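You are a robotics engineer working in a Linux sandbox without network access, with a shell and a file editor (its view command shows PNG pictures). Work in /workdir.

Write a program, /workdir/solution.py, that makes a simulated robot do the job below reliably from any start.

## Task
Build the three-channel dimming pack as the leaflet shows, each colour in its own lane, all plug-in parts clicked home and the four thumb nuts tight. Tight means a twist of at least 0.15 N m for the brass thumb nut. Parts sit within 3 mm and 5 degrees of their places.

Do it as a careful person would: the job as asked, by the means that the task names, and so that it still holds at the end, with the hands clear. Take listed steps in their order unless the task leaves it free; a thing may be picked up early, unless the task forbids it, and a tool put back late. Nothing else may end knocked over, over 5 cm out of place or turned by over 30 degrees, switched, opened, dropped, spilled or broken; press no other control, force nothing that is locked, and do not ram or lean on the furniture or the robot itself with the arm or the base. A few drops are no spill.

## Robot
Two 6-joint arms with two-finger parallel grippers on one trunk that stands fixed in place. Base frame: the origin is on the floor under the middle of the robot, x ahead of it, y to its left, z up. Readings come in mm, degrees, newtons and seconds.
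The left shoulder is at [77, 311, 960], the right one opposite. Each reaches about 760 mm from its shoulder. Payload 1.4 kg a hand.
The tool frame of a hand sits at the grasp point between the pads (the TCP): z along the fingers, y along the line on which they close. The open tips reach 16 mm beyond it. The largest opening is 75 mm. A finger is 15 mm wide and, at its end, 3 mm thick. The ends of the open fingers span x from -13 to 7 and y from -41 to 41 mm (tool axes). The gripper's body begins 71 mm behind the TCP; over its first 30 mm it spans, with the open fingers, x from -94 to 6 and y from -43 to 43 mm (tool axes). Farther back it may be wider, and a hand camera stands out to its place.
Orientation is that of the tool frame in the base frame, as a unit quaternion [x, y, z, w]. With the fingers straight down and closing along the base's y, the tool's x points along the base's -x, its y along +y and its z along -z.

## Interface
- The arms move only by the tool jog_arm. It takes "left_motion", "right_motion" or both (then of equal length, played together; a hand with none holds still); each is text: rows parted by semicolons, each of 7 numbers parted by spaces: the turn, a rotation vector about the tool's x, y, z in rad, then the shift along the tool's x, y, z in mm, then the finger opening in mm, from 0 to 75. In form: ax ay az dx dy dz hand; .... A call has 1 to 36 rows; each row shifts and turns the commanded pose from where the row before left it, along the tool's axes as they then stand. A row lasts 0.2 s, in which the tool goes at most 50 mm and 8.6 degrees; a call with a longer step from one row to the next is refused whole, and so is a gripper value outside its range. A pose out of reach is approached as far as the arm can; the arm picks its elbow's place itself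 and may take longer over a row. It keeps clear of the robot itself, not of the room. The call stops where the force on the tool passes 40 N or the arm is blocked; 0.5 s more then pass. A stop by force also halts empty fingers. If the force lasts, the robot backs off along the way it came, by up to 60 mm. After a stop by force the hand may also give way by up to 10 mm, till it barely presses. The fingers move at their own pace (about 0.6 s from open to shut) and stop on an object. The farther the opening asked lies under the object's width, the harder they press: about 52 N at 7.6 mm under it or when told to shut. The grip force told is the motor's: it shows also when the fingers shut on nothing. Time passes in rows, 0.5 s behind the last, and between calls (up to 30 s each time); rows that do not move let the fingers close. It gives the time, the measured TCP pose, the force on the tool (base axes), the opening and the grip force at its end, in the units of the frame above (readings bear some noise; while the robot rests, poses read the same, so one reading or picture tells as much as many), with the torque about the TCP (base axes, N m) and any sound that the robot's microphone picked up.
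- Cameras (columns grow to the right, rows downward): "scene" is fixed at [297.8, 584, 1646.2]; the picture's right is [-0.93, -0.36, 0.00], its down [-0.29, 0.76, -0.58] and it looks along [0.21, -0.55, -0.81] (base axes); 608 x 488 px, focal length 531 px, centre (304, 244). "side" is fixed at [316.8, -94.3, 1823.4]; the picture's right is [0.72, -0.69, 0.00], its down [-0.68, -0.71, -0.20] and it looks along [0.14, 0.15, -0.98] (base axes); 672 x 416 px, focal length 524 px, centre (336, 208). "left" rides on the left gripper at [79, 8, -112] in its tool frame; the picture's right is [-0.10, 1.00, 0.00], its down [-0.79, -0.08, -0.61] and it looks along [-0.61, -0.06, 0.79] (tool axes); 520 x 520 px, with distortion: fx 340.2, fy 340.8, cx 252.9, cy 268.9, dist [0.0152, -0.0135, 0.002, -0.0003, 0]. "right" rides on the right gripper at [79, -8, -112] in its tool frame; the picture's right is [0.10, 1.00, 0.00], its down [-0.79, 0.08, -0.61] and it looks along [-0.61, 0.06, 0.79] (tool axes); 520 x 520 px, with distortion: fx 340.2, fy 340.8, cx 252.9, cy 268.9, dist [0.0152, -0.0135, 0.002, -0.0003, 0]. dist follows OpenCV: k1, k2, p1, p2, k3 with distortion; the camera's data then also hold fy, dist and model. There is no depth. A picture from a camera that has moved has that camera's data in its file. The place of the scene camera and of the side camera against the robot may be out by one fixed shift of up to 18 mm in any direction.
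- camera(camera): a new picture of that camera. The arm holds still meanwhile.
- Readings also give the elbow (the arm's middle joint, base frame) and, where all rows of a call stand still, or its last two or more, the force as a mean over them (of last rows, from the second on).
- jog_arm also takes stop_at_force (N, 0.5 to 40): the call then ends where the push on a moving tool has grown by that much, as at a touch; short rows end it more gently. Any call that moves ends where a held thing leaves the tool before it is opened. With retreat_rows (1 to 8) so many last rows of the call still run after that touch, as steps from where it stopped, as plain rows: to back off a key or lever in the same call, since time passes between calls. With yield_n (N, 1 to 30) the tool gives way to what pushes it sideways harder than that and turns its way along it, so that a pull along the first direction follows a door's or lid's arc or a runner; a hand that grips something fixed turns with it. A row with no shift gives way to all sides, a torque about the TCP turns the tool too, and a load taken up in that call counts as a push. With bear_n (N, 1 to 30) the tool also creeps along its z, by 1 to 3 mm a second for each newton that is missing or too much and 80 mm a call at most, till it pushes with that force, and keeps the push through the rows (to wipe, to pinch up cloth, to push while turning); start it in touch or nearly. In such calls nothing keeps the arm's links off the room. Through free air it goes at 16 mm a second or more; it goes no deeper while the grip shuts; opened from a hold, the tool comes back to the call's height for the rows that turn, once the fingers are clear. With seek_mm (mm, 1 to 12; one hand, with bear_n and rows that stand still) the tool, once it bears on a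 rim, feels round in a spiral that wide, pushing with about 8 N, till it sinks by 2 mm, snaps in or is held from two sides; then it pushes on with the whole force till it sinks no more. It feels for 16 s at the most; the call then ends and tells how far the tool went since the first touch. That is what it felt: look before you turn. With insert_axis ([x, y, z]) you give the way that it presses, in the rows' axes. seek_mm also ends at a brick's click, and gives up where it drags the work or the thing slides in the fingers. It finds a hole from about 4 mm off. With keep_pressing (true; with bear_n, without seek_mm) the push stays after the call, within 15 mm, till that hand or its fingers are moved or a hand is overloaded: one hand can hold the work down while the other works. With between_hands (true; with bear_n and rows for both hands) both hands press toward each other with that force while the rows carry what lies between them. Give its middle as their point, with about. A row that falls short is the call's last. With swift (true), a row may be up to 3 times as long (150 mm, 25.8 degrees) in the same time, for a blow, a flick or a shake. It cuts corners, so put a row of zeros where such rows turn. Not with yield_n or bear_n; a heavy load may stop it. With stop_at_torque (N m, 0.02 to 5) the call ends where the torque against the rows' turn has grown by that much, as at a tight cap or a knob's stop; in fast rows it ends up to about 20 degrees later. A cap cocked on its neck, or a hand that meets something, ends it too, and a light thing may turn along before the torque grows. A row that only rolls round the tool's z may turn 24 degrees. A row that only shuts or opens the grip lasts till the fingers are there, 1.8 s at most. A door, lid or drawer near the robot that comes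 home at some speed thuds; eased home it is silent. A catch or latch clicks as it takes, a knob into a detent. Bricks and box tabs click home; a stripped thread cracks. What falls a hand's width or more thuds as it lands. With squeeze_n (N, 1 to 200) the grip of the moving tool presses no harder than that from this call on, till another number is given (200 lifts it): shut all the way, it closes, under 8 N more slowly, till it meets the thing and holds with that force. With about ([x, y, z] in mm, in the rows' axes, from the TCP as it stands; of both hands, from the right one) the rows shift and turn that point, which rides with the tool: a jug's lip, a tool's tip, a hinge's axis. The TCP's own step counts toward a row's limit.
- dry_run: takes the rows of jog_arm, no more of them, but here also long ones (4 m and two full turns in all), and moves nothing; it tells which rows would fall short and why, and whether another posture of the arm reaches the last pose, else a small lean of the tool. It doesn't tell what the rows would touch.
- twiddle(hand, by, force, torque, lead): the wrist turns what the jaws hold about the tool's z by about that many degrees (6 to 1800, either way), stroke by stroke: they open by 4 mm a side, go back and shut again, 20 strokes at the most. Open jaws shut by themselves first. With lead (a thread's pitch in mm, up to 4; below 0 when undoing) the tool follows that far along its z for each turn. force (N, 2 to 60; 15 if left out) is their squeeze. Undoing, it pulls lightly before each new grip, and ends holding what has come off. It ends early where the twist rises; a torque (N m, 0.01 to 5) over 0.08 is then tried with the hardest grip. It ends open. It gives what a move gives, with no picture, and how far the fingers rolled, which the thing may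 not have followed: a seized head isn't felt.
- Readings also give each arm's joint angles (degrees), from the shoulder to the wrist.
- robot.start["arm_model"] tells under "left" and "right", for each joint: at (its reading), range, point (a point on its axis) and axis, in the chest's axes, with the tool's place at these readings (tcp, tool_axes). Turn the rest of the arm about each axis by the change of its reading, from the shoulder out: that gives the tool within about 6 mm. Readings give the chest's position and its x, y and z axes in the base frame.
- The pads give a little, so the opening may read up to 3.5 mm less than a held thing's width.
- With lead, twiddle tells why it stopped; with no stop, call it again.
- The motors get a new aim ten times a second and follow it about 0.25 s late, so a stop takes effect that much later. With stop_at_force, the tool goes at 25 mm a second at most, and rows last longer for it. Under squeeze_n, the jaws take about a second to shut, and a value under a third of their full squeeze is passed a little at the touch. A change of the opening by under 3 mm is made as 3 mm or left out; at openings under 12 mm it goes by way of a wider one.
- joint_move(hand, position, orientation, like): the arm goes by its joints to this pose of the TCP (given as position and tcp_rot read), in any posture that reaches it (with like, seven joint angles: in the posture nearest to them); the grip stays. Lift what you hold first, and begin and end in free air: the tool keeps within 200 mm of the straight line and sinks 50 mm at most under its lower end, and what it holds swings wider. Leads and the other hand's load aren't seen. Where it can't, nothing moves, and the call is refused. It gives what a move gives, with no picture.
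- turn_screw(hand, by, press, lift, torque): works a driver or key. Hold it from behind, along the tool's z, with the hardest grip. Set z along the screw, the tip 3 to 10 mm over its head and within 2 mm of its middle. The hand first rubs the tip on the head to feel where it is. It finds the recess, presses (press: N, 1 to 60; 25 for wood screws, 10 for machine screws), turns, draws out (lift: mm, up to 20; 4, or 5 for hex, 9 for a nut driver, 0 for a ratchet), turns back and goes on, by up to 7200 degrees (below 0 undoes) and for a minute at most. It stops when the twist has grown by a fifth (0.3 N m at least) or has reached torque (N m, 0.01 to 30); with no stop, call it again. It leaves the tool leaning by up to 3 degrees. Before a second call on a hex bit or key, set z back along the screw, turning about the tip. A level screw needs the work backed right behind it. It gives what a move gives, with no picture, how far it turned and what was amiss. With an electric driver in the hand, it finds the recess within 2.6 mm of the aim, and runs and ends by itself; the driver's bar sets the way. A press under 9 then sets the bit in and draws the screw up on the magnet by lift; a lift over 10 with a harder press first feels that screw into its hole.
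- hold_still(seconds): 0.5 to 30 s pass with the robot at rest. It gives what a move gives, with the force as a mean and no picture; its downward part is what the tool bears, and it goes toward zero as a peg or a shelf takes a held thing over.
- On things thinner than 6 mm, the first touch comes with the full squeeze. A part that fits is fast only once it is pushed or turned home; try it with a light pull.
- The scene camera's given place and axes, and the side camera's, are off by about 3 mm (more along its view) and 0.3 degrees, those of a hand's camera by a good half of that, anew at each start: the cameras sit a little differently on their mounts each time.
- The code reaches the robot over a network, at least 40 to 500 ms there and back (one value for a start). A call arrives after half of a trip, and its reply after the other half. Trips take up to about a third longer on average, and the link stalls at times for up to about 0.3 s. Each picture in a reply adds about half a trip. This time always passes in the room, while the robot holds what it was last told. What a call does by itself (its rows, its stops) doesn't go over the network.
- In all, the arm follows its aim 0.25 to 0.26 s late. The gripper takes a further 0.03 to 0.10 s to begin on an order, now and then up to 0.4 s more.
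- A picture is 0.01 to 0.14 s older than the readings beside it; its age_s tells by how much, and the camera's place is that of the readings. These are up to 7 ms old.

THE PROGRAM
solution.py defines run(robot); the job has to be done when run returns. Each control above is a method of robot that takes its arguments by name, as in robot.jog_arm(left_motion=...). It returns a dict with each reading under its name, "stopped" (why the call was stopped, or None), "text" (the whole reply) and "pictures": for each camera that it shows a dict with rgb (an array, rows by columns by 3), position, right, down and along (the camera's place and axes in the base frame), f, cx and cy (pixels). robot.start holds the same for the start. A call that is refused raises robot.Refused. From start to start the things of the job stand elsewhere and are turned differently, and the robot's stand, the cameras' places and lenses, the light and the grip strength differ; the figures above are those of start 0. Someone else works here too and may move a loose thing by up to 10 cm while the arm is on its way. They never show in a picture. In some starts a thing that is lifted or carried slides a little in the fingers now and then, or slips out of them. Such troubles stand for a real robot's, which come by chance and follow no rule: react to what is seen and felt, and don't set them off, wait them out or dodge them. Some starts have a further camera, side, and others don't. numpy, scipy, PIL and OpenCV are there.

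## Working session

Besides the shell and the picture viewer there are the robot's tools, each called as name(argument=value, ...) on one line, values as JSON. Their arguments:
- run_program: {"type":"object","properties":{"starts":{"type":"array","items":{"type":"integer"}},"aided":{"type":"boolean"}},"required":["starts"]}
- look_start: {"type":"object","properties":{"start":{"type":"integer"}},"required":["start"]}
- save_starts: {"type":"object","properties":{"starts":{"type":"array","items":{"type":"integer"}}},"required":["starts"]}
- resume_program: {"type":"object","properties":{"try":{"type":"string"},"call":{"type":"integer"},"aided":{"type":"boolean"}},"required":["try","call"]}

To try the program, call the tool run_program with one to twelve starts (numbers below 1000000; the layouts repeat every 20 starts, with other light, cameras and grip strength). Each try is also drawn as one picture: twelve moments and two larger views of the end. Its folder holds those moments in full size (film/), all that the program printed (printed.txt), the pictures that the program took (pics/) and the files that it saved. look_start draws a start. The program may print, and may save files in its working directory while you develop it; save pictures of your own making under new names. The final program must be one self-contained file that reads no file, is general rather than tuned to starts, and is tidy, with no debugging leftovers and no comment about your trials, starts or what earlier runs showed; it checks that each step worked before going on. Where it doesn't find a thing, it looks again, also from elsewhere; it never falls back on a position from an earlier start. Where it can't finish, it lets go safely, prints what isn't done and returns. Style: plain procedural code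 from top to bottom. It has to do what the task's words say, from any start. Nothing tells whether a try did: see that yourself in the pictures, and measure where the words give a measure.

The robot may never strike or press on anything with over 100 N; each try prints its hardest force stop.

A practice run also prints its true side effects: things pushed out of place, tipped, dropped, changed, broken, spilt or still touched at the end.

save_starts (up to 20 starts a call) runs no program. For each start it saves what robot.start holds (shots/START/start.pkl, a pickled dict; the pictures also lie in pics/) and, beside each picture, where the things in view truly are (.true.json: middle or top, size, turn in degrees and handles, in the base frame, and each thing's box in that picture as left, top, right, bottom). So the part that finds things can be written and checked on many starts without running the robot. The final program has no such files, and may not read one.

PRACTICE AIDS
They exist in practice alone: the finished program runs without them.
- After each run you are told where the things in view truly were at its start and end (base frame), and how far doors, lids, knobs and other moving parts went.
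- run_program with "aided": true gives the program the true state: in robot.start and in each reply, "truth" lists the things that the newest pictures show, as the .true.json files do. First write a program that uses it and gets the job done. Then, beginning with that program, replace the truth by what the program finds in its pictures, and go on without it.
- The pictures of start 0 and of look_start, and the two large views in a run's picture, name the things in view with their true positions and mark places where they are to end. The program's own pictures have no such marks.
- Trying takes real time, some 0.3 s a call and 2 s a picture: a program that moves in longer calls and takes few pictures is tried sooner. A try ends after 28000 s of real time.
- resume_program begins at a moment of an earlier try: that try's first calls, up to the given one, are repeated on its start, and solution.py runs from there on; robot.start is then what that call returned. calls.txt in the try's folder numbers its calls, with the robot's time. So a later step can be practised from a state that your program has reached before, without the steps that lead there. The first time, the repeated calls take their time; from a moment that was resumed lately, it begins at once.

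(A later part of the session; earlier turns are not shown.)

```bash
cd /workdir && cat src/65_find* src/68_stock*
```

```text
# ---------------------------------------------------------------------------------------------------- recognising parts

HIDDEN = 9
OUTWARD = circle(1, 0, count=16)[:, :2]
LIES = np.array([about(2, yaw * DEG) @ Rotation.align_vectors([UP], [unit(np.array(up, float))])[0].as_matrix()
                 for up in itertools.product((0, 1), (0, 1), (1, 0, -1)) if any(up) for yaw in range(0, 360, 30)])


def colour_labels(view):
    """For each pixel 1 + the index of its colour, 0 for mat and wood, or HIDDEN where the hand is."""
    if 'labels' not in view:
        red, green, blue = np.moveaxis(view['image'] / np.float32(state[view['hand']]['grey']) + .025, -1, 0)
        warm, cool = np.log(red / green), np.log(blue / green)
        masks = dict(white=(cool > -.38) & (np.abs(warm - .11) < .14) & ((cool - warm < -.2) & (green > .3) | (green > 1.35)),
                     yellow=(cool < np.maximum(-.3 - 1.25 * warm, -.85)) & (warm > -.15), blue=cool > .2,
                     red=warm > .25 - .8 * np.minimum(cool, 0), green=(warm < -.2) & (cool < .08))
        view['labels'] = np.zeros(warm.shape, np.uint8)
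        for colour, mask in masks.items():
            mask = cv2.medianBlur(np.uint8(mask), 3)
            for way, size in ((cv2.MORPH_OPEN, 5 if colour == 'white' else 3), (cv2.MORPH_CLOSE, 3)):
                mask = cv2.morphologyEx(mask, way, np.ones((size, size)))
            view['labels'][mask > 0] = 1 + COLOURS.index(colour)
        paint_out(view, view['labels'], [(gripper_shape(round(view['gap']))['solids'], view['tool'])], 3)
    return view['labels']


def paint_out(view, labels, things, margin):
    """Marks the (solids, pose) things, and so many pixels round them, as hidden."""
    for solids, pose in things:
        for points in solids:
            points = carry(pose, points)
            if ((points - view['camera'][:3, 3]) @ view['camera'][:3, 2]).min() > 5:
                outline = cv2.convexHull(np.clip(project(view, points), -3000, 3000).round().astype(np.int32))
                cv2.fillConvexPoly(labels, outline, HIDDEN)
                cv2.polylines(labels, [outline], True, HIDDEN, 2 * margin + 1)
    return labels


def labels_at(view, labels, points):
    pixels = project(view, points).round().astype(int)
    inside = ((pixels > 1) & (pixels < np.array(labels.shape[::-1]) - 2)).all(-1)
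    return np.where(inside, labels[pixels[..., 1] * inside, pixels[..., 0] * inside], HIDDEN)


def outline_map(view, colour, others):
    """Signed distance to the outline of a colour's patches, its slopes, and where something else may hide that outline."""
    labels = paint_out(view, colour_labels(view).copy(), others, 0)
    own = np.uint8(labels == 1 + COLOURS.index(colour))
    hidden = cv2.dilate(np.uint8((labels > 0) & (own == 0)), np.ones((5, 5)))
    hidden[[0, 1, -2, -1]] = hidden[:, [0, 1, -2, -1]] = 1
    for outline in cv2.findContours(own, cv2.RETR_CCOMP, cv2.CHAIN_APPROX_SIMPLE)[0]:
        if cv2.contourArea(outline) < 500:
            cv2.fillPoly(own, [outline], 1)
    outside, inside = (np.minimum(cv2.distanceTransform(mask, cv2.DIST_L2, 5), 99) for mask in (1 - own, own))
    distance = cv2.GaussianBlur(outside - inside + own - .5, (0, 0), 1)
    return np.dstack([distance, *np.gradient(distance)[::-1], np.float32(hidden)])


def fit_outlines(views, maps, body, poses, prior):
    """Slides many poses of a convex body onto the outlines. Gives poses, each view's shifts and misfits, best first."""
    start, shifts = poses, np.zeros((len(poses), len(views), 3))
    firmness = np.diag(np.r_[np.zeros(6), np.full(3 * len(views), VIEW_SHIFT ** -2 if len(views) > 1 else 1e4)])
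    firmness[:6, :6] = np.linalg.inv(prior)
    for stage, blur in enumerate((16, 12, 9, 7, 5, 4, 3, 3, 2.5, 2, 2, 1.5, 1.5, 1.5)):
        moves, errors, seen = [], [], []
        for k, (view, outlines) in enumerate(zip(views, maps)):
            corners = carry(poses, body)
            tips = (project(view, corners) @ OUTWARD.T).argmax(1)
            tips = np.take_along_axis(corners, tips[..., None], 1)
            points = np.concatenate([(tips * share + np.roll(tips, 1, 1) * (1 - share)) for share in (.2, .5, .8)], 1)
            local = carry(inverse(view['camera']), points + shifts[:, k, None])
            found = sample(outlines, project(view, points + shifts[:, k, None]))
            pull = np.concatenate([found[..., 1:3], -(found[..., 1:3] * local[..., :2]).sum(-1, keepdims=True) / local[..., 2:]], -1)
            pull = pull * view['focal'][0] / local[..., 2:] @ view['camera'][:3, :3].T
            moves.append(np.concatenate([pull, np.cross(points - poses[:, None, :3, 3], pull),
                                         np.kron(np.arange(len(views)) == k, pull)], -1))
            errors.append(found[..., 0])
            seen.append((found[..., 3] < .5) * np.tile(np.linalg.norm(tips - np.roll(tips, 1, 1), axis=-1) + 2, 3))
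            seen[-1] /= np.tile(np.linalg.norm(tips - np.roll(tips, 1, 1), axis=-1) + 2, 3).sum(1, keepdims=True)
        moves, errors, seen = (np.concatenate(column, 1) for column in (moves, errors, seen))
        nearness = 1 / (1 + (errors / blur) ** 2)
        misfit = .5 + (seen * (.5 - nearness)).sum(1) / len(views) + .004 * (shifts ** 2).sum(-1).mean(1)
        weighted = np.swapaxes(moves * (40 * seen * nearness ** 2 / blur ** 2)[..., None], 1, 2)
        home = np.hstack([step_between(poses, start), -shifts.reshape(len(poses), -1)])
        damping = np.diag(np.r_[np.zeros(3), np.full(3, 1e4 if stage < 2 else 4), np.zeros(3 * len(views))])
        steps = np.linalg.solve(weighted @ moves + firmness + damping, (home @ firmness)[..., None] - weighted @ errors[..., None])[..., 0]
        order = np.argsort(misfit)[:None if stage < 5 else 50]
        poses, shifts, start = nudged(poses, steps[:, :6])[order], (shifts + steps[:, 6:].reshape(shifts.shape))[order], start[order]
    return poses, shifts, misfit[order]


def shifted(views, shifts):
    return [dict(view, camera=frame(-shift) @ view['camera'], tool=frame(-shift) @ view['tool']) for view, shift in zip(views, shifts)]


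def common_shift(views, point, shifts):
    """The one shift that best stands for the views' own, which count only across their lines of sight."""
    sights = unit(np.array([view['camera'][:3, 3] for view in views]) - point)
    across = np.eye(3) - .97 * sights[:, :, None] * sights[:, None]
    return np.linalg.solve(across.sum(0), (across @ shifts[..., None]).sum(0))[:, 0]


def mark_evidence(views, name, pose, blockers):
    """From -1 to 1: whether the kind's marks show where the pose puts them. 0 where no view faces them."""
    votes, weights = [0.], [.15]
    for view, mark in itertools.product(views, KINDS[name]['marks']):
        spot = carry(pose, [mark])
        facing = unit(view['camera'][:3, 3] - spot[0]) @ pose[:3, 2] * np.sign(mark[2])
        if facing > .2 and in_sight(view, spot, blockers)[0]:
            face = [0, 0, np.clip(mark[2], -12 if name == 'dimmer' else -99, 12 if name == 'dimmer' else 99)]
            around = face + circle(1, 0, count=12) * np.where(KINDS[name]['round'], 5.5, KINDS[name]['size'] / 2 - 2.5)
            plain = np.median(np.log(sample(view['image'], project(view, carry(pose, around))) + 8), 0)
            near = np.log(sample(view['image'], project(view, carry(pose, mark + circle(.8, 0, count=6)))) + 8)
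            votes.append(np.clip((np.abs(near - plain).max() - .42) / .2, -1, 1))
            weights.append(min(facing, .5) ** 2 * 4)
    return float(np.dot(votes, weights) / sum(weights))


def ground_under(point):
    """Height of the mat or the table under a point."""
    local = carry(inverse(state['station']), [point])[0, :2]
    on_mat = ((local > MAT[:, :2].min(0)) & (local < MAT[:, :2].max(0))).all()
    return BOARD_Z - (MAT_DROP if on_mat else TABLE_DROP)


def levelled(name, pose, within=7 * DEG):
    """The pose with a face, or a round body's side, made level; None if it leans more than that."""
    up = pose[2, :3]
    if KINDS[name]['round'] and abs(up[2]) < .7:
        target = unit(up * [1, 1, 0])
    else:
        target = np.sign(up) * (np.arange(3) == np.abs(up).argmax())
    axis = np.cross(target, up)
    return pose @ frame(turn=rotation(unit(axis) * math.asin(np.linalg.norm(axis)))) if up @ target > math.cos(within) else None


def same_lie(name, first, second):
    alike = np.abs((first[:3, :3] * second[:3, :3]).sum(0)) > .94
    return first[:3, 2] @ second[:3, 2] > .94 and (KINDS[name]['round'] or alike.all()) and np.linalg.norm(first[:3, 3] - second[:3, 3]) < 6


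def blockers_of(part=None):
    return [(CASE, state['case'])] + [(other['shape'], other['pose']) for other in state['parts'] if other is not part]


def rising_past(blockers, point):
    """The solids of the blockers that reach about as high as a point, with their poses."""
    return [([points for points in shape['solids'] if carry(pose, points)[:, 2].max() > point[2] - 5], pose)
            for shape, pose in blockers]


def identify(views, colour, point, names):
    """The likeliest part of that colour near the point, as a dict with its kind, pose and score."""
    views = sorted((view for view in views if labels_at(view, colour_labels(view), point) != HIDDEN),
                   key=lambda view: np.linalg.norm(view['camera'][:3, 3] - point))[:6]
    if len(views) < 2:
        return None
    others = [(shape, pose) for shape, pose in blockers_of() if np.linalg.norm(pose[:3, 3] - point) < np.abs(shape['corners']).max() + 80]
    maps = [outline_map(view, colour, rising_past(others, point)) for view in views]
    options = []
    for name in names:
        kept = []
        for pose, shifts, misfit in zip(*fit_outlines(views, maps, KINDS[name]['body'], frame(point, LIES), spread(10, 40))):
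            if len(kept) < 8 and not any(same_lie(name, pose, other) for *_, other in kept):
                kept.append((misfit, name, shifts, pose))
        options += kept
    options.sort(key=lambda option: option[0])
    found = []
    for misfit, name, shifts, pose in [option for option in options if option[0] < options[0][0] + .15][:8]:
        shape, level = KINDS[name]['shape'], levelled(name, pose, 12 * DEG)
        for start, lean in [(pose, 4)] + ([] if level is None else [(level, .3)]):
            fit = fit_edges(shifted(views, shifts), shape, start, spread(1, (lean, lean, 3)), others, (3, 2.5), 6)
            marks = mark_evidence(shifted(views, shifts + fit['shifts']), name, fit['pose'], others)
            placed = frame(common_shift(views, point, shifts + fit['shifts'])) @ fit['pose']
            sunk = ground_under(placed[:3, 3]) - carry(placed, shape['corners'])[:, 2].min()
            resting = lean < 1 and abs(sunk) < 4
            found.append(dict(kind=name, colour=colour, shape=shape, pose=raised(placed, .5 * sunk * resting), resting=resting,
                              #D marks=marks, misfit=misfit, match=fit['match'], sunk=sunk,
                              score=fit['match'] - misfit + .15 * marks + .06 * resting - .02 * max(sunk - 4, 0)))
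    found.sort(key=lambda part: -part['score'])
    rivals = [part['score'] for part in found if part['kind'] != found[0]['kind'] or part['pose'][:3, 2] @ found[0]['pose'][:3, 2] < .8]
    return dict(found[0], lead=found[0]['score'] - max(rivals, default=-1))


def strange_spots(views, grid, known, open_floor=True):
    """Points of a grid, with their colours, where the views agree on something that is not known yet. Clearest first."""
    points = grid.reshape(-1, 3)
    votes = np.zeros((HIDDEN + 1, len(points)), np.float32)
    for view in views:
        votes[labels_at(view, paint_out(view, colour_labels(view).copy(), known, 4), points), np.arange(len(points))] += 1
    spots = []
    for index, colour in enumerate(COLOURS):
        share = open_floor * (votes[index + 1] / (votes[:HIDDEN].sum(0) + .7)).reshape(grid.shape[:3])
        share = cv2.GaussianBlur(share, (0, 0), .8).ravel() * bool(missing(colour))
        places, share = points[share > .42], share[share > .42]
        while len(places):
            middle = places[share.argmax()]
            for _ in range(4):
                near = np.linalg.norm(places - middle, axis=1) < (13 if colour == 'yellow' else 20)
                middle = np.average(places[near], 0, (share[near] - .4) ** 2)
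            spots.append((share.max() + near.sum() / 500, colour, middle))
            rest = (np.linalg.norm((places - middle)[:, :2], axis=1) > (17 if colour == 'yellow' else 25)) & (share < share.max())
            places, share = places[rest], share[rest]
    return [spot[1:] for spot in sorted(spots, key=lambda spot: -spot[0])]


def lattice(xs, ys, zs):
    return np.stack(np.meshgrid(np.arange(*xs, 4.), np.arange(*ys, 4.), zs, indexing='ij'), -1)


def spots_on_table(views):
    grid = lattice((-244, 230), (-500, 500), np.array([5, 16, 25, 34]) - TABLE_DROP)
    open_floor = (grid[..., 0] < 132) | (np.abs(grid[..., 1] + 10) > 255) & (grid[..., 1] < 430)
    known = [([block(136, 236, -MAT_DROP, RIM)], state['case'])] + obstacles()[2:]
    return strange_spots(views, carry(state['station'], grid), known, open_floor)


def spots_in_case(views):
    heights = np.array([8, 16]) + RIM + 3 if fitted_at(PLATE_SEAT) else np.array([7, 15, 23, 31, 39])
    grid = carry(state['case'], lattice((-68, 69), (-116, 117), heights))
    return strange_spots(views, grid, rising_past(blockers_of(), grid[0, 0, 0]))


# ---------------------------------------------------------------------------------------------------- keeping stock

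QUANTITIES = dict(outlet=3, fuse=3, dimmer=1, nut=4, lens=1, knob=1)


def parts_of(name, colour=None):
    return [part for part in state['parts'] if part['kind'] == name and colour in (None, part['colour'])]


def loose(parts):
    return [part for part in parts if not part.get('fitted')]


def fitted_at(seat):
    """The part that has been fitted at a seat of the case, or None."""
    place = (state['case'] @ seat)[:3, 3]
    return next((part for part in state['parts'] if part.get('fitted') and np.linalg.norm(part['pose'][:3, 3] - place) < 3), None)


def forget(part):
    state['parts'] = [other for other in state['parts'] if other is not part]


def missing(colour):
    """The kinds of which a part of this colour has not been found."""
    return [name for name in KINDS if colour in KINDS[name]['colours'] and len(parts_of(name, colour)) < QUANTITIES[name]]


def nearer_hand(point):
    return min(HANDS, key=lambda hand: np.linalg.norm(SHOULDER[hand] - point))


def close_views(hand, point, angles=((-55, 40), (0, 10), (55, 40)), distance=195):
    take_turn(hand)
    views = [look_at(hand, point, bearing(hand, point) + turn * DEG, slant * DEG, distance, 75.) for turn, slant in angles]
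    return [view for view in views if view]


def examine(colour, point, names):
    """Identifies a part from close by, with more views of its top where it could lie either way."""
    hand = nearer_hand(point)
    views = close_views(hand, point)
    part = identify(views, colour, point, names)
    for turn in (0, 180, 90, 270):
        if not part or part['score'] < -.15 or part['lead'] > .1 and part['score'] > .3:
            break
        top = part['pose'][:3, 2]
        view = look_at(hand, part['pose'][:3, 3], math.atan2(-top[1], -top[0]) + turn * DEG, 55 * DEG, 195, 75.)
        views += [view] if view else []
        part = identify(views, colour, part['pose'][:3, 3], names) or part
    #D log('  examined',part and brief(part),len(views),'views')
    return dict(part, examined=True) if part and part['score'] > 0 else None


def look_closely(part):
    """What a close look makes of a part that is only roughly known; None if nothing is there."""
    if part.get('examined'):
        return part
    forget(part)
    colour = part['colour']
    names = [name for name in KINDS if name == part['kind'] or not part.get('staged') and colour in KINDS[name]['colours']
             and (name in missing(colour) or loose(parts_of(name, colour)))]
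    found = examine(colour, part['pose'][:3, 3], names)
    if found and found['kind'] not in missing(colour):
        forget(min(loose(parts_of(found['kind'], colour)), key=lambda other: (other.get('examined', False), other['score'])))
    if found:
        state['parts'].append(dict(part, **found))
        return state['parts'][-1]


def take_stock(views, spots):
    """Adds the parts that are not known yet and lie at one of the spots."""
    for closely in (False, True):
        for colour, point in spots(views)[:12 if closely else 40]:
            taken = any(np.linalg.norm(part['pose'][:3, 3] - point) < 13 for part in state['parts'])
            if missing(colour) and not taken:
                part = examine(colour, point, missing(colour)) if closely else identify(views, colour, point, missing(colour))
                if part and (closely or part['score'] > .25 and (part['lead'] > .1 or part['kind'] != 'dimmer')):
                    state['parts'].append(part)
                    #D log('  found',brief(part))
        if not any(map(missing, COLOURS)):
            return


def guess_plate(view):
    """Poses that the plate may have, judged by its red and blue rings."""
    eye, rings, guesses = view['camera'][:3, 3], {'red': [], 'blue': []}, []
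    for colour in rings:
        mask = np.uint8(colour_labels(view) == 1 + COLOURS.index(colour))
        for outline in cv2.findContours(mask, cv2.RETR_LIST, cv2.CHAIN_APPROX_NONE)[0]:
            points = on_level(view, outline[:, 0], BOARD_Z + 15)
            radii = np.linalg.norm(points - points.mean(0), axis=1)
            if 13 < radii.mean() < 26 and radii.std() < 2.5:
                rings[colour].append(points.mean(0))
    for red, blue in itertools.product(*rings.values()):
        if 100 < np.linalg.norm(red - blue) < 155:
            middle = eye + ((red + blue) / 2 - eye) * 2 * LANES[0] / np.linalg.norm(red - blue)
            guesses.append(frame(middle, about(2, math.atan2(blue[0] - red[0], red[1] - blue[1]))) @ frame([35, 0, 0]))
    return guesses


def find_plate(views):
    fits = [fit_edges([view], PLATE, guess, prior, (), reaches, tries) for view in views for guess in guess_plate(view)
            for prior, reaches, tries in ((spread(4, 1), (10, 4, 2.5), 30), (spread(8, (6, 10, 2)), (24, 6, 2.5), 150))]
    fit = max(fits, key=lambda fit: fit['match'] * min(fit['count'] / 300, 1), default=None)
    if fit and fit['match'] > .5:
        state['parts'].append(dict(kind='plate', colour='black', shape=PLATE, pose=fit['pose'], resting=False))
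        state['rack'] = state['rack'] or [carry(inverse(state['station']) @ fit['pose'], block(132, 232, -20, -3))]
        #D log('  found',brief(state['parts'][-1]),fit['match'],fit['count'])


def survey(hand, spots):
    take_turn(hand)
    views = []
    for x, y, turn, slant in spots:
        point = carry(state['station'], [[x, y, -MAT_DROP]])[0]
        views.append(look_at(hand, point, bearing(hand, point) + turn * DEG, slant * DEG, 300, 75.))
    return [view for view in views if view]


def search():
    """Looks over the whole mat with both hands, and into the case if something is still missing then."""
    near, far = ((-165, -45, 25), (-165, 45, 25), (-70, 0, 5)), ((50, -35, 30), (50, 35, 30))
    views = survey('right', [(x, y, turn, slant) for y in (-330, -170) for x, turn, slant in near + far[:1]])
    views += survey('left', [(x, y, turn, slant) for y in (0, 170, 340) for x, turn, slant in near + far * (y > 0)])
    if not parts_of('plate'):
        find_plate(views)
    take_stock(views, spots_on_table)
    if state['counted'] and (any(map(missing, COLOURS)) or not parts_of('plate')):
        middle = state['case'][:3, 3]
        views = close_views(nearer_hand(middle), middle, ((-60, 25), (0, 5), (0, 35), (60, 25)), 290)
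        if not parts_of('plate'):
            find_plate(views)
        take_stock(views, spots_in_case)
    state['counted'] = len(state['parts'])
```

```bash
cd /workdir && cat src/70_grasp* src/75_handle*
```

```text
# ---------------------------------------------------------------------------------------------------- choosing grasps

PINCH = np.array([-1., 0., 8.])
PAD = np.array([[x, 0, z] for x in np.arange(-7.5, 6, 1.5) for z in np.arange(-9, 14, 1.5)])
HALF_TURN = frame(turn=about(2, np.array([0, math.pi])))
OPENING, APPROACH, NO = 9., 26., -1e3


def grasps_of(name):
    """Tool poses in a part's frame, with the widths gripped, a merit, and a family that tells axis and angle."""
    if ('grasps', name) not in state:
        size, is_round, found = KINDS[name]['size'], KINDS[name]['round'], []
        for axis in (1,) if is_round else (1, 0):
            half = np.array([3.5 if is_round else size[1 - axis] / 2, size[2] / 2])
            offsets = [(u, 0, v) for u in np.arange(-6, 7, 2) for v in np.arange(-4, 5) * max(half[1] / 4, 2)]
            angles = np.repeat(np.arange(-180, 180, 4), len(offsets))
            poses = frame(np.tile(offsets, (90, 1)), tool_turn(0., angles * DEG)) @ frame(-PINCH)
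            pads = carry(poses, PAD)[..., ::2]
            touch = (np.abs(pads) < half - .7).all(-1)
            share = touch.sum(1) * 1.5 ** 2 / min(170, 4 * (half - .7).prod())
            middle = (pads * touch[..., None]).sum(1) / np.maximum(touch.sum(1), 1)[:, None]
            merit = 2 * np.minimum(share, 1) - np.abs(middle) @ [.1, .03] - .4 * (size[axis] < 15)
            keep = share > .36
            found.append((frame(turn=about(2, (1 - axis) * math.pi / 2)) @ poses[keep], np.full(keep.sum(), size[axis]),
                          merit[keep], angles[keep] + 1000 * axis))
        state['grasps', name] = dict(zip(('poses', 'widths', 'merits', 'families'), map(np.concatenate, zip(*found))))
    return state['grasps', name]


def symmetries(name):
    return frame(turn=about(2, np.arange(0, 360, 12) * DEG)) if KINDS[name]['round'] else HALF_TURN


def room_at(poses, gaps, tops):
    """Clearance of the open hand at each pose, over a height map or else over level ground at height 0."""
    room = np.zeros(len(poses))
    for gap in np.unique(gaps):
        points = hand_points(gap)
        for chunk in np.array_split(np.flatnonzero(gaps == gap), 1 + len(poses) // 2000):
            room[chunk] = clearance(tops, poses[chunk], points) if tops is not None else (poses[chunk, 2, :3] @ points.T).min(1) + poses[chunk, 2, 3]
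    return room


def ease(hand, poses, gaps, tops, wanted=True):
    """How well the hand can take each pose: about 0 at best, NO where it can't. Without a hand, reach is not checked."""
    scores, gaps = np.full(poses.shape[:-2], NO), np.broadcast_to(gaps, poses.shape[:-2])
    able = (poses[..., 2, 2] < -.55) & (np.abs(poses[..., 2, 1]) < .8) & wanted
    slack = np.full(able.sum(), 99.)
    if hand:
        slack = np.minimum(joint_slack(hand, poses[able]), joint_slack(hand, raised(poses[able], APPROACH)))
    able[able], slack = slack > 2, slack[slack > 2]
    room = room_at(poses[able], gaps[able], tops)
    merit = -np.maximum(1 - slack / 12, 0) ** 2 - np.maximum(1 - room / 4, 0) - .8 * (1 + poses[able][:, 2, 2])
    scores[able] = np.where(room > 1.2, merit, NO)
    return scores


def ease_at_seat(hand, poses, gaps, tops, wanted):
    """The same where a part is fitted: there the camera should look from above, and the arm should be short."""
    tilt = np.arcsin(-poses[..., 2, 0].clip(-1, 1)) / DEG
    reach = np.linalg.norm(poses[..., :2, 3] - SHOULDER[hand][:2], axis=-1)
    return ease(hand, poses, gaps, tops, wanted) - np.maximum((tilt - 12) / 20, 0) ** 2 - np.maximum((reach - 400) / 160, 0) ** 2


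def best_of_families(scores, families, count):
    """Indices of the best feasible grasps, one of each family, spread over the families."""
    order = np.argsort(-scores)
    order = order[scores[order] > NO / 2]
    order = order[np.sort(np.unique(families[order], return_index=True)[1])]
    return order if len(order) <= count else order[np.sort(np.unique(families[order] // 16, return_index=True)[1])][:count]


def grounded(name, turn):
    """The part with that turn, its lowest point at height 0."""
    pose = frame(turn=turn)
    return raised(pose, -carry(pose, KINDS[name]['shape']['corners'])[..., 2].min(-1))


def setting_down(name, rest):
    """For each grasp: how well it sets the part down in a resting pose, and the tool's pose for that.

    Where the hand can't lean far enough, the part is let go a little tipped and falls the rest of the way.
    """
    grasps = grasps_of(name)
    axes = (rest @ grasps['poses'])[:, :3, 1]
    tips = np.array([0, 3, -3, 6, -6, 9, -9, 12, -12, 15, -15])[:, None] * DEG
    turns = rotation((tips[..., None] * axes).reshape(-1, 3)).reshape(len(tips), -1, 3, 3) @ rest[:3, :3]
    tools = raised(grounded(name, turns), .6) @ grasps['poses']
    scores = ease(None, tools, grasps['widths'] + OPENING, None, np.abs(axes[:, 2]) < .1) - (tips / (11 * DEG)) ** 2
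    return scores.max(0), np.take_along_axis(tools, scores.argmax(0)[None, :, None, None], 0)[0]


def free_places(part):
    """Frames on the mat, turned every way, with nothing close by."""
    spots = np.array([[x, y, -MAT_DROP] for x in np.arange(-170, 90, 26) for y in np.arange(-350, 350, 28)])
    spots = frame(carry(state['station'], spots))
    tops = height_map(obstacles([part]) + state['reserved'], 4)
    spots = spots[clearance(tops, spots, np.vstack([circle(radius, 1, count=16) for radius in (0, 14, 28)])) > 0]
    return (spots[:, None] @ frame(turn=about(2, np.arange(0, 360, 20) * DEG))).reshape(-1, 4, 4)


def plan_staging(part, now, rest, wanted, tops):
    """The best way to set the part down, in a resting pose, where a wanted grasp can take it up again."""
    grasps, places = grasps_of(part['kind']), free_places(part)
    gaps = grasps['widths'] + OPENING
    setting, tools = setting_down(part['kind'], rest)
    takes, puts = np.full(len(places), NO), []
    for hand in HANDS:
        for turned in rest @ HALF_TURN:
            scores = wanted[hand] + grasps['merits'] + ease(None, turned @ grasps['poses'], gaps, None, wanted[hand] > NO / 2)
            for k in best_of_families(scores, grasps['families'], 5):
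                takes = np.maximum(takes, scores[k] + ease(hand, places @ turned @ grasps['poses'][k], gaps[k], tops, takes < scores[k]))
    for hand in HANDS:
        scores = now[hand].max(0) + grasps['merits'] + setting
        for k in best_of_families(scores, grasps['families'], 6):
            total = scores[k] + takes + ease(hand, places @ tools[k], gaps[k], tops, takes > NO / 2)
            total -= np.linalg.norm(places[:, :3, 3] - part['pose'][:3, 3], axis=1) / 1500
            puts.append((total.max(), hand, k, places[total.argmax()]))
    score, hand, k, place = max(puts, key=lambda put: put[0], default=(NO,) * 4)
    if score < NO / 2:
        return None
    turned = symmetries(part['kind'])[now[hand][:, k].argmax()]
    return dict(score=score, hand=hand, turned=turned, grasp=grasps['poses'][k], width=grasps['widths'][k],
                release=place @ tools[k] @ inverse(grasps['poses'][k]), rest=place @ rest)


def ways_to_take(part, tops):
    """For each hand: how well each grasp takes the part up, for each of its symmetries.

    After a setback the scores are shuffled a little, so that another way gets its turn.
    """
    grasps, turns = grasps_of(part['kind']), symmetries(part['kind'])[:, None]
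    whim = .3 * min(state['setbacks'], 3) * np.random.default_rng(state['setbacks']).normal(size=(2, 80))
    return {hand: ease(hand, part['pose'] @ turns @ grasps['poses'], grasps['widths'] + OPENING, tops)
            + whim[k, (grasps['families'] + 180) // 20] for k, hand in enumerate(HANDS)}


def plan_on_side(part, now, tops):
    """A way to lay the part on a side from which it can be stood upright."""
    name = part['kind']
    uprighting = dict.fromkeys(HANDS, setting_down(name, grounded(name, np.eye(3)))[0])
    plans = [plan_staging(part, now, grounded(name, about(axis, side * math.pi / 2)), uprighting, tops)
             for axis in ((1,) if KINDS[name]['round'] else (0, 1)) for side in (-1, 1)]
    return max(filter(None, plans), key=lambda plan: plan['score'], default=None)


def plan_aside(part):
    """A way to move a part to a free place, upright if that can be had."""
    name, tops = part['kind'], height_map(obstacles([part]))
    now, steep = ways_to_take(part, tops), grasps_of(name)['poses'][:, 2, 2] < -.99
    return (plan_staging(part, now, grounded(name, np.eye(3)), dict.fromkeys(HANDS, np.where(steep, 0, NO)), tops)
            or plan_on_side(part, now, tops)
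            or plan_staging(part, now, grounded(name, part['pose'][:3, :3]), dict.fromkeys(HANDS, 0. * steep), tops))


def plan_move(part, seat):
    """How to bring a part to its seat, or a step nearer to it: a plan with a release pose is such a step."""
    name, grasps = part['kind'], grasps_of(part['kind'])
    turns, tops = symmetries(name)[:, None], height_map(obstacles([part]))
    now = ways_to_take(part, tops)
    on_axis = (np.abs(grasps['families'] - 1008) <= 12) & (np.abs(carry(grasps['poses'], [PINCH])[:, 0, 0]) < 1)
    there = {hand: ease_at_seat(hand, seat @ turns @ grasps['poses'], grasps['widths'] + 5, tops, on_axis | (name != 'nut'))
             for hand in HANDS}
    if name == 'nut':
        there = {hand: scores + np.minimum((scores > NO / 2).sum(0) - 13, 0) / 5 for hand, scores in there.items()}
    totals = {hand: now[hand].max(0) + there[hand].max(0) + grasps['merits'] for hand in HANDS}
    hand = max(HANDS, key=lambda hand: totals[hand].max())
    k = totals[hand].argmax()
    direct = dict(score=totals[hand][k], hand=hand, turned=turns[now[hand][:, k].argmax(), 0], grasp=grasps['poses'][k],
                  width=grasps['widths'][k], seat=seat @ turns[there[hand][:, k].argmax(), 0])
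    ideal = max((there[hand] + grasps['merits']).max() for hand in HANDS)
    if direct['score'] > -1.5 and there[hand][:, k].max() + grasps['merits'][k] > ideal - .9:
        return direct
    plan = plan_staging(part, now, grounded(name, np.eye(3)), {hand: there[hand].max(0) for hand in HANDS}, tops)
    if direct['score'] > -1.5 and not (plan and plan['score'] > 1 and not part.get('staged')):
        return direct
    plan = plan or plan_on_side(part, now, tops)
    return direct if direct['score'] > NO / 2 and (not plan or part.get('staged', 0) > 3) else plan


# ---------------------------------------------------------------------------------------------------- handling parts

RUN_UP = 18.


def turned_spread(turn, covariance):
    """A covariance given in a frame's axes, in outer axes."""
    both = np.kron(np.eye(2), turn)
    return both @ covariance @ both.T


def refit(view, part, pose, *priors):
    """The pose at which one view shows a part, or None. Each further prior is looser, and has to fit clearly better."""
    others = [(shape, place) for shape, place in blockers_of(part)
              if np.linalg.norm(place[:3, 3] - pose[:3, 3]) < np.abs(shape['corners']).max() + 80]
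    if part['kind'] == 'plate':
        fit = fit_edges([view], PLATE, pose, priors[-1], (), (14, 5, 2.5), 40)
        #D log('    refit plate match %.2f n %d'%(fit['match'],fit['count']),step_between(pose,fit['pose'])/U6)
        return fit['pose'] if fit['match'] > .45 else None
    in_front = rising_past(others, pose[:3, 3]) if 'grip' not in part else []
    outlines, body, fits = [outline_map(view, part['colour'], in_front)], KINDS[part['kind']]['body'], []
    for rank, prior in enumerate(priors):
        guess = fit_outlines([view], outlines, body, pose[None], prior)[0][0]
        for fit in (fit_edges([view], part['shape'], pose, prior, others, (10, 4, 2.5), 24),
                    fit_edges([view], part['shape'], pose, prior, others, (4, 2.5), 1, guess)):
            misfit = fit_outlines([view], outlines, body, fit['pose'][None], spread(.01, .01))[2][0]
            fits.append(dict(fit, score=fit['match'] - misfit - .12 * rank))
    fit = max(fits, key=lambda fit: fit['score'])
    labels = labels_at(view, colour_labels(view), carry(fit['pose'], .6 * body))
    coloured = (labels == 1 + COLOURS.index(part['colour'])).sum() / max((labels != HIDDEN).sum(), 1)
    #D log('    refit',part['kind'],np.array([f['score'] for f in fits]),'match %.2f n %d col %.2f'%(fit['match'],fit['count'],coloured),step_between(pose,fit['pose'])/U6)
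    return fit['pose'] if fit['match'] > (.35 if coloured > .5 else .55) else None


def check_grip(view, doubt=.25):
    """Makes sure that the part is still held, and measures whether it has slid in the fingers."""
    part, turn = state[view['hand']]['held'], view['tool'][:3, :3]
    if abs(view['gap'] - part['gap']) > 3:
        raise Trouble(f'the {part["kind"]} has slipped')
    steady = turned_spread(turn, spread(doubt, (.1, 2 * doubt, .1)))
    slid = turned_spread(turn, spread((1.5, doubt, 1.5), (.1, 6, .1))) + spread((0, 0, 3), 0)
    pose = refit(view, part, view['tool'] @ part['grip'], steady, slid)
    if pose is not None:
        part['grip'] = inverse(view['tool']) @ pose


def creep(hand, goal, within=.6, pace=.3):
    """Goes straight to a goal close by, and settles there."""
    if np.linalg.norm(tool_pose(hand)[:3, 3] - goal[:3, 3]) > 4:
        follow(hand, straight(hand, tool_pose(hand), goal), pace)
    settle(hand, goal, within)
    #D log('    creep',step_between(tool_pose(hand),goal)/U6)


def pick(part, plan):
    """Takes a part up from where it lies."""
    hand, hold = plan['hand'], plan['turned'] @ plan['grasp']
    take_turn(hand)
    travel(hand, raised(part['pose'] @ hold, APPROACH), min(plan['width'] + OPENING, 75.))
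    doubt = spread((3, 3, 1), (.5, .5, 3)) if part['resting'] else spread((3, 3, 1.5), (2, 2, 3))
    pose = refit(look(hand), part, part['pose'], doubt)
    forget(part)
    if pose is None:
        raise Trouble(f'the {part["kind"]} is no longer there')
    creep(hand, raised(pose @ hold, APPROACH), 1.5)
    creep(hand, pose @ hold, .8)
    gap = set_gap(hand, 0)
    #D log('    shut',gap,'for',plan['width'],reading(hand,'grasp_force'))
    if not -4.5 < gap - plan['width'] < 2.5:
        raise Trouble(f'the fingers missed the {part["kind"]}')
    landed = carry(inverse(pose @ hold), [tool_pose(hand)[:3, 3]])[0]
    part.update(pose=pose @ plan['turned'], grip=frame(-landed * [1, 0, 1]) @ inverse(plan['grasp']), gap=gap)
    state[hand]['held'] = part
    follow(hand, straight(hand, tool_pose(hand), raised(pose @ hold, APPROACH)), .3)
    check_grip(look(hand), .9)


def let_go(hand, pose, opening):
    """Opens the fingers, notes where the part stays, and draws the hand up."""
    part = state[hand].pop('held')
    del part['grip']
    part['pose'] = pose
    set_gap(hand, reading(hand, 'finger_gap') + opening)
    follow(hand, straight(hand, tool_pose(hand), raised(tool_pose(hand), APPROACH)), .3)
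    state['parts'].append(part)


def set_down(plan):
    """Puts the held part on the mat, to be taken again in another way."""
    hand = plan['hand']
    part = state[hand]['held']
    travel(hand, raised(plan['release'] @ inverse(part['grip']), 14))
    check_grip(look(hand))
    creep(hand, raised(plan['release'] @ inverse(part['grip']), -1.2), 1.5)
    part.update(examined=False, staged=part.get('staged', 0) + 1, resting=True)
    let_go(hand, plan['rest'], OPENING + 3)


def deflection(hand, force, point, torque=(0, 0, 0)):
    """How far past their place the joints must be aimed to exert a force at a point, and a torque in N mm."""
    return arm_jacobian(hand, read_joints(hand), point).T @ np.r_[force, torque] / STIFFNESS * 1.07


def move_case(pose):
    """Notes that the case, with all that is fitted to it, stands elsewhere."""
    pose = case_pose([*pose[:2, 3], rotation_vector(pose[:3, :3])[2]])
    for part in state['parts']:
        if part.get('fitted'):
            part['pose'] = pose @ inverse(state['case']) @ part['pose']
    state['case'] = pose


def see_case(view):
    """The pose at which a view shows the case, going by the plate once that is on."""
    held, plate = state[view['hand']].get('held'), fitted_at(PLATE_SEAT)
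    blockers = blockers_of(plate)[1:] + ([(held['shape'], view['tool'] @ held['grip'])] if held else [])
    shape, place = (PLATE, PLATE_SEAT) if plate else (CASE, np.eye(4))
    for shift, reaches, tries in ((2.5, (10, 5, 3), 20), (8, (30, 8, 3), 150)):
        prior = spread((shift, shift, 2.5), (.4, .4, shift / 3))
        fit = fit_edges([view], shape, state['case'] @ place, prior, blockers, reaches, tries)
        #D log('    case match %.2f n %d'%(fit['match'],fit['count']),step_between(state['case']@place,fit['pose'])/U6)
        if fit['count'] > 60 and fit['match'] > .52:
            move_case(fit['pose'] @ inverse(place))
            return fit['pose'] @ inverse(place)
    raise Trouble('the case could not be made out')


def come_down(hand, goal, bias, depth=0.):
    """Descends evenly on the goal, aimed off by a bias, and on past it by a depth."""
    joints = straight(hand, raised(nudged(goal, bias), RUN_UP), raised(nudged(goal, bias), -depth))
    top = readings_for(hand, raised(nudged(goal, bias), RUN_UP))
    lag = state[hand]['droop'] + FRICTION * np.clip((joints[-1] - top) / (.8 * DEG), -1, 1)
    rows = [paced(hand, [state[hand]['aim'], top + state[hand]['droop']], .4), paced(hand, np.vstack([top, joints]) + lag, .13)]
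    if not play(hand, np.vstack(rows)):
        raise Trouble(f'the {hand} arm was stopped: {state["reply"]["stopped"]}')


def sight_seat(hand, seat):
    """Where one view shows a seat, and the step from there to the held part."""
    view = look(hand)
    check_grip(view)
    seen = (state['case'] if state[hand]['held']['kind'] == 'plate' else see_case(view)) @ seat
    return seen, step_between(seen, view['tool'] @ state[hand]['held']['grip'])


def line_up(hand, seat, height):
    """Rehearses the descent on a seat, by views that show both part and seat.

    Gives the seat as these views place it, and the bias with which the tool has to be aimed.
    """
    part, seen, bias = state[hand]['held'], state['case'] @ seat, np.zeros(6)
    travel(hand, raised(seen, height + RUN_UP) @ inverse(part['grip']))
    for count in range(1, 6):
        goal = raised(seen, height + 3 * (count == 1)) @ inverse(part['grip'])
        come_down(hand, goal, bias)
        miss = step_between(tool_pose(hand), goal)
        bias += miss * (.9, .55, .45, .45, .45)[count - 1]
        now, off = sight_seat(hand, seat)
        seen = nudged(seen, step_between(seen, now) / min(count, 2))
        #D log('    line_up miss',miss/U6,'off',off/U6)
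        if count > 1 and np.linalg.norm(miss[:2]) < 1.3:
            break
    return seen, bias
```

```bash
cd /workdir && cat src/80_plug* src/84_plate* src/86_nuts*
```

```text
# ---------------------------------------------------------------------------------------------------- plugging in

MOUTHS = dict(outlet=6.8, fuse=6.8, dimmer=6.8, lens=POST, knob=15.)


def snapped():
    return 'snap' in state['sounds'] or 'click' in state['sounds']


def rock(hand, point, force):
    """Bears down lightly and twists to and fro, so that a part finds its way past the chamfers."""
    joints, start = read_joints(hand), state[hand]['aim']
    push = deflection(hand, -UP, point)
    twist = np.linalg.solve(arm_jacobian(hand, joints, point), np.r_[0, 0, 0, 0, 0, DEG])
    loads = [(.3, 0), (.6, 0), (1, 1.5), (1, 3), (1, 0), (1, -3), (1, -1.5), (1, 2), (1, -1), (1, 0), (.5, 0)]
    play(hand, [start + share * force * push + angle * twist for share, angle in loads])


def press(hand, point, force):
    """Pushes straight down at a point and eases off again. Tells whether something has snapped home."""
    arm, push = state[hand], deflection(hand, -UP, point)
    rest = read_joints(hand) + arm['droop']
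    full = rest + force * push
    play(hand, np.vstack([paced(hand, [arm['aim'], full], .6), full, paced(hand, [full, rest + 2 * push], .8)]))
    #D log('    press %.0f'%force,'J2 %.1f'%(force*push[1]/DEG),state['sounds'].strip())
    return snapped()


def press_home(hand, point, again):
    """Presses harder and harder, as far as the arm can keep it up; when it is done again, briefly beyond that."""
    most = min(38., 11.3 * DEG / abs(deflection(hand, -UP, point)[1]))
    #D if not again: return any(press(hand, point, force) for force in [*np.arange(12,most-1,4),most])
    return any(press(hand, point, share * most) for share in ((1, 1.2, 1.4) if again else (.6, .8, 1)))


def relax(hand):
    """Takes the load off the arm, so that it stays where it is when the fingers open."""
    play(hand, paced(hand, [state[hand]['aim'], read_joints(hand) + state[hand]['droop']], .4))


def plug_in(plan):
    """Lowers the held part into its seat and presses it until it snaps home."""
    hand, seat = plan['hand'], inverse(state['case']) @ plan['seat']
    part = state[hand]['held']
    mouth, presses = MOUTHS[part['kind']], 0
    seen, bias = line_up(hand, seat, mouth + 3.5)
    state['sounds'] = ''
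    for attempt in range(8):
        if not state[hand]['anchored']:
            travel(hand, raised(seen, mouth + 3.5 + RUN_UP) @ inverse(part['grip']))
        come_down(hand, raised(seen, mouth + 3.5) @ inverse(part['grip']), bias, 9.)
        rock(hand, seen[:3, 3], 5.)
        if not snapped():
            seen, off = sight_seat(hand, seat)
            #D log('  LANDED',part['kind'],off/U6)
            if off[2] < mouth - .5 or attempt % 2 and np.linalg.norm(off[:2]) < 2:
                press_home(hand, seen[:3, 3], presses > 0)
                presses += 1
            bias[:2] -= .6 * np.clip(off[:2], -3, 3)
        if snapped():
            #D log('  HOME',part['kind'],sight_seat(hand, seat)[1]/U6)
            relax(hand)
            part['fitted'] = True
            return let_go(hand, state['case'] @ seat, 7)
        if presses == 3:
            break
    raise Trouble(f'the {part["kind"]} did not go home')


# ---------------------------------------------------------------------------------------------------- the face plate

HANDLE_SPAN, HANDLE_BAR = 68., 25.


def plate_grasp(plate, *poses):
    """The best grasp across both handles that works with the plate at each of the poses."""
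    tilts = np.arange(-20, 46, 3) * DEG
    grasps = frame([4, 0, HANDLE_BAR - 2], tool_turn(0., tilts)) @ frame(-PINCH)
    maps = [height_map(obstacles([plate]) + [(PLATE['solids'], pose)], 1) for pose in poses]
    scores = {hand: sum(ease(hand, pose @ grasps, 75., tops) for pose, tops in zip(poses, maps)) for hand in HANDS}
    hand = max(HANDS, key=lambda hand: scores[hand].max())
    if scores[hand].max() < NO / 2:
        raise Trouble('the plate is out of reach')
    return dict(hand=hand, turned=np.eye(4), grasp=grasps[scores[hand].argmax()], width=HANDLE_SPAN)


def stir(hand, point, force, radius):
    """Bears down lightly and circles, with a twist to and fro, so that pegs find their holes."""
    joints, arm = read_joints(hand), state[hand]
    rest = joints + arm['droop'] + deflection(hand, -force * UP, point)
    phase = np.arange(1, 33) * 2 * math.pi / 9
    swell = radius * np.sin(np.arange(1, 33) * math.pi / 32) ** .7
    steps = np.column_stack([swell * np.cos(phase), swell * np.sin(phase), np.zeros((32, 3)), swell * np.sin(phase * 1.62) * .3 * DEG])
    play(hand, np.vstack([(arm['aim'] + rest) / 2, rest + steps @ np.linalg.inv(arm_jacobian(hand, joints, point)).T]))


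def fit_plate():
    """Lowers the plate over the dimmers' shafts and the studs."""
    if not parts_of('plate'):
        search()
    if not parts_of('plate'):
        raise Trouble('the plate was not found')
    plate = parts_of('plate')[0]
    plan = plate_grasp(plate, plate['pose'], state['case'] @ PLATE_SEAT)
    hand = plan['hand']
    take_turn(hand)
    travel(hand, raised(state['case'] @ PLATE_SEAT @ plan['grasp'], 25.), 75.)
    see_case(look(hand))
    pick(plate, plan)
    seen, bias = line_up(hand, PLATE_SEAT, 24.)
    come_down(hand, raised(seen, 24.) @ inverse(plate['grip']), bias, 20.)
    for radius in (3, 3, 5, 5, 7, 7, 9, 9, 11):
        off = step_between(seen, tool_pose(hand) @ plate['grip'])
        #D log('  PLATE',off/U6,reading(hand,'wrist_force')); look(hand)
        if off[2] < 2.5:
            break
        stir(hand, seen[:3, 3], 3., radius)
    else:
        raise Trouble('the plate did not go down')
    press(hand, seen[:3, 3], 8.)
    relax(hand)
    #D log('  PLATE END',step_between(seen, tool_pose(hand) @ plate['grip'])/U6)
    plate['fitted'] = True
    let_go(hand, state['case'] @ PLATE_SEAT, 9)
    see_case(look(hand))


# ---------------------------------------------------------------------------------------------------- the thumb nuts

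THREAD, FREE_TURNS, PINCH_OVER_NUT, NUT_OPENING = 6.1, 5.8, 3., 36.
YAW_STEP, STROKE_STEPS, SHORT_STEPS = 5 * DEG, 30, 12
LIGHT_GRIP, FULL_GRIP, RUNNING, TIGHT = 12, 200, .14, .32


def turned_round(pose, point, angles):
    """The pose, turned about the vertical through a point."""
    return frame(point, about(2, angles)) @ frame(-point) @ pose


def longest_stroke(hand, pose, point):
    """Tool poses through the best clockwise stroke that the arm can make by turning a pose round a point."""
    poses = turned_round(pose, point, -np.arange(72 + STROKE_STEPS) * YAW_STEP)
    able = np.minimum(joint_slack(hand, poses), joint_slack(hand, raised(poses, APPROACH))) > 4
    crooks = np.minimum(arm_joints(hand, poses)[:, 2], 0)
    runs = [(j - i + 4 * crooks[i:j].min(), i, j) for i in range(72) for j in range(i + 7, i + STROKE_STEPS + 2) if able[i:j].all()]
    _, first, last = max(runs, default=(0, 0, 0))
    return poses[first:last]


def nut_stroke(hand, point):
    """The stroke round a nut on its stud. Far from the shoulder a leaning tool gets farther round."""
    grasps = frame(point + PINCH_OVER_NUT * UP, tool_turn(0., np.array([0, 7, 14, 21]) * DEG)) @ frame(-PINCH)
    return max((longest_stroke(hand, grasp, point) for grasp in grasps), key=len)


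def swing(hand, poses, gap, load=0., **options):
    """Sets the fingers, then takes the tool briskly through poses, bearing down by a load."""
    joints = readings_for(hand, poses)
    drag = FRICTION * np.clip(np.gradient(joints, axis=0) / (.1 * DEG), -1, 1)
    aims = joints + state[hand]['droop'] + drag + deflection(hand, -load * UP, poses[0, :3, 3])
    rows = np.vstack([state[hand]['aim'], paced(hand, np.vstack([state[hand]['aim'], aims]), 1.7)])
    return play(hand, rows, [gap] * len(rows), swift=True, **options)


def start_nut(plan):
    """Sets the held nut on its stud and gives it its first turn."""
    hand = plan['hand']
    nut, stroke = state[hand]['held'], longest_stroke(hand, plan['seat'] @ plan['grasp'], plan['seat'][:3, 3])
    if not len(stroke):
        raise Trouble('the nut cannot be turned with this grip')
    seat, angles = inverse(state['case']) @ stroke[0] @ inverse(plan['grasp']), -np.arange(len(stroke)) * YAW_STEP
    seen, bias = line_up(hand, seat, THREAD + 4.5)
    for _ in range(6):
        come_down(hand, raised(seen, THREAD + 4.5) @ inverse(nut['grip']), bias, 7.)
        rock(hand, seen[:3, 3], 3.)
        seen, off = sight_seat(hand, seat)
        #D log('  NUT LANDED',off/U6,'stroke',len(stroke))
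        if np.linalg.norm(off[:2]) > 1.8:
            bias[:2] -= .6 * np.clip(off[:2], -3, 3)
            continue
        swing(hand, turned_round(tool_pose(hand), (tool_pose(hand) @ nut['grip'])[:3, 3], angles), 0., 3.)
        off = sight_seat(hand, seat)[1]
        #D log('  NUT TURNED',off/U6)
        del state[hand]['held'], nut['grip']
        nut.update(pose=state['case'] @ seat, fitted=True, hand=hand, turns=-angles[-1] / (2 * math.pi))
        state['parts'].append(nut)
        return set_gap(hand, NUT_OPENING)
    raise Trouble('the nut could not be set on its stud')


def see_nut(hand, nut, seat):
    """Makes sure that a nut is still on its stud. Gives the seat as this view places it."""
    view = look(hand)
    seen = see_case(view) @ seat
    pose = refit(view, nut, raised(seen, max(THREAD - nut['turns'], 0)), spread((.7, .7, 2), 1))
    #D log('  nut turns %.2f'%nut['turns'],pose is not None and step_between(seen,pose)[:3])
    if pose is None:
        forget(nut)
        raise Trouble('the nut is not on its stud')
    return seen


def tighten(hand, point):
    """Twists a nut with the full grip, little by little. Tells whether it has become tight."""
    arm, firm = state[hand], 0
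    if set_gap(hand, 0., squeeze_n=FULL_GRIP) < KINDS['nut']['size'][0] - 4.5:
        raise Trouble('the fingers missed the nut')
    for _ in range(12):
        ahead = readings_for(hand, turned_round(tool_pose(hand), point, -1.5 * DEG))
        drag = FRICTION * np.sign(ahead - read_joints(hand))
        aim = ahead + arm['droop'] + drag + deflection(hand, -3 * UP, point, -1400 * TIGHT * UP)
        play(hand, [(arm['aim'] + aim) / 2, aim, aim])
        #D log('    twist',reading(hand,'torque'),'J6 %.1f'%(read_joints(hand)[5]/DEG))
        firm += reading(hand, 'torque')[2] >= TIGHT
        if reading(hand, 'torque')[2] < RUNNING:
            return False
        if firm == 2:
            break
    relax(hand)
    return firm == 2


def run_down(nut, seat):
    """Turns a started nut down stroke by stroke, and then tight.

    Long strokes with a light grip do the free turns. Near the seat each stroke is short and follows a try to tighten.
    """
    hand, seen, bias = nut['hand'], state['case'] @ seat, np.zeros(3)
    stroke = frame(-seen[:3, 3]) @ nut_stroke(hand, seen[:3, 3])
    steps = len(stroke) - 1
    for count in range(70 * (steps > 0)):
        poses = frame(seen[:3, 3] + max(THREAD - 3 - nut['turns'], 0) * UP) @ stroke
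        if not state[hand]['anchored'] or np.linalg.norm(tool_pose(hand)[:3, 3] - poses[0, :3, 3]) > 15:
            take_turn(hand)
            travel(hand, poses[steps], NUT_OPENING)
        if not swing(hand, frame(bias) @ poses[steps::-1], NUT_OPENING):
            raise Trouble('the hand could not turn round the nut')
        bias = np.clip(bias + .5 * step_between(tool_pose(hand), poses[0])[:3], -5, 5)
        if count % 3 == 0:
            seen = see_nut(hand, nut, seat)
        left = round((FREE_TURNS - nut['turns']) * 2 * math.pi / YAW_STEP)
        if left < 6 and tighten(hand, seen[:3, 3]):
            nut['tight'] = True
            set_gap(hand, NUT_OPENING)
            return rise(hand)
        steps = min(max(left, SHORT_STEPS), len(stroke) - 1)
        if not swing(hand, poses[:steps + 1], 0., 2., squeeze_n=LIGHT_GRIP):
            set_gap(hand, NUT_OPENING)
            nut['turns'] = max(nut['turns'], FREE_TURNS)
        #D log('    end',step_between(tool_pose(hand),poses[steps])[:3],reading(hand,'torque'),reading(hand,'finger_gap'))
        nut['turns'] += steps * YAW_STEP / (2 * math.pi)
    raise Trouble('the nut did not get tight')
```

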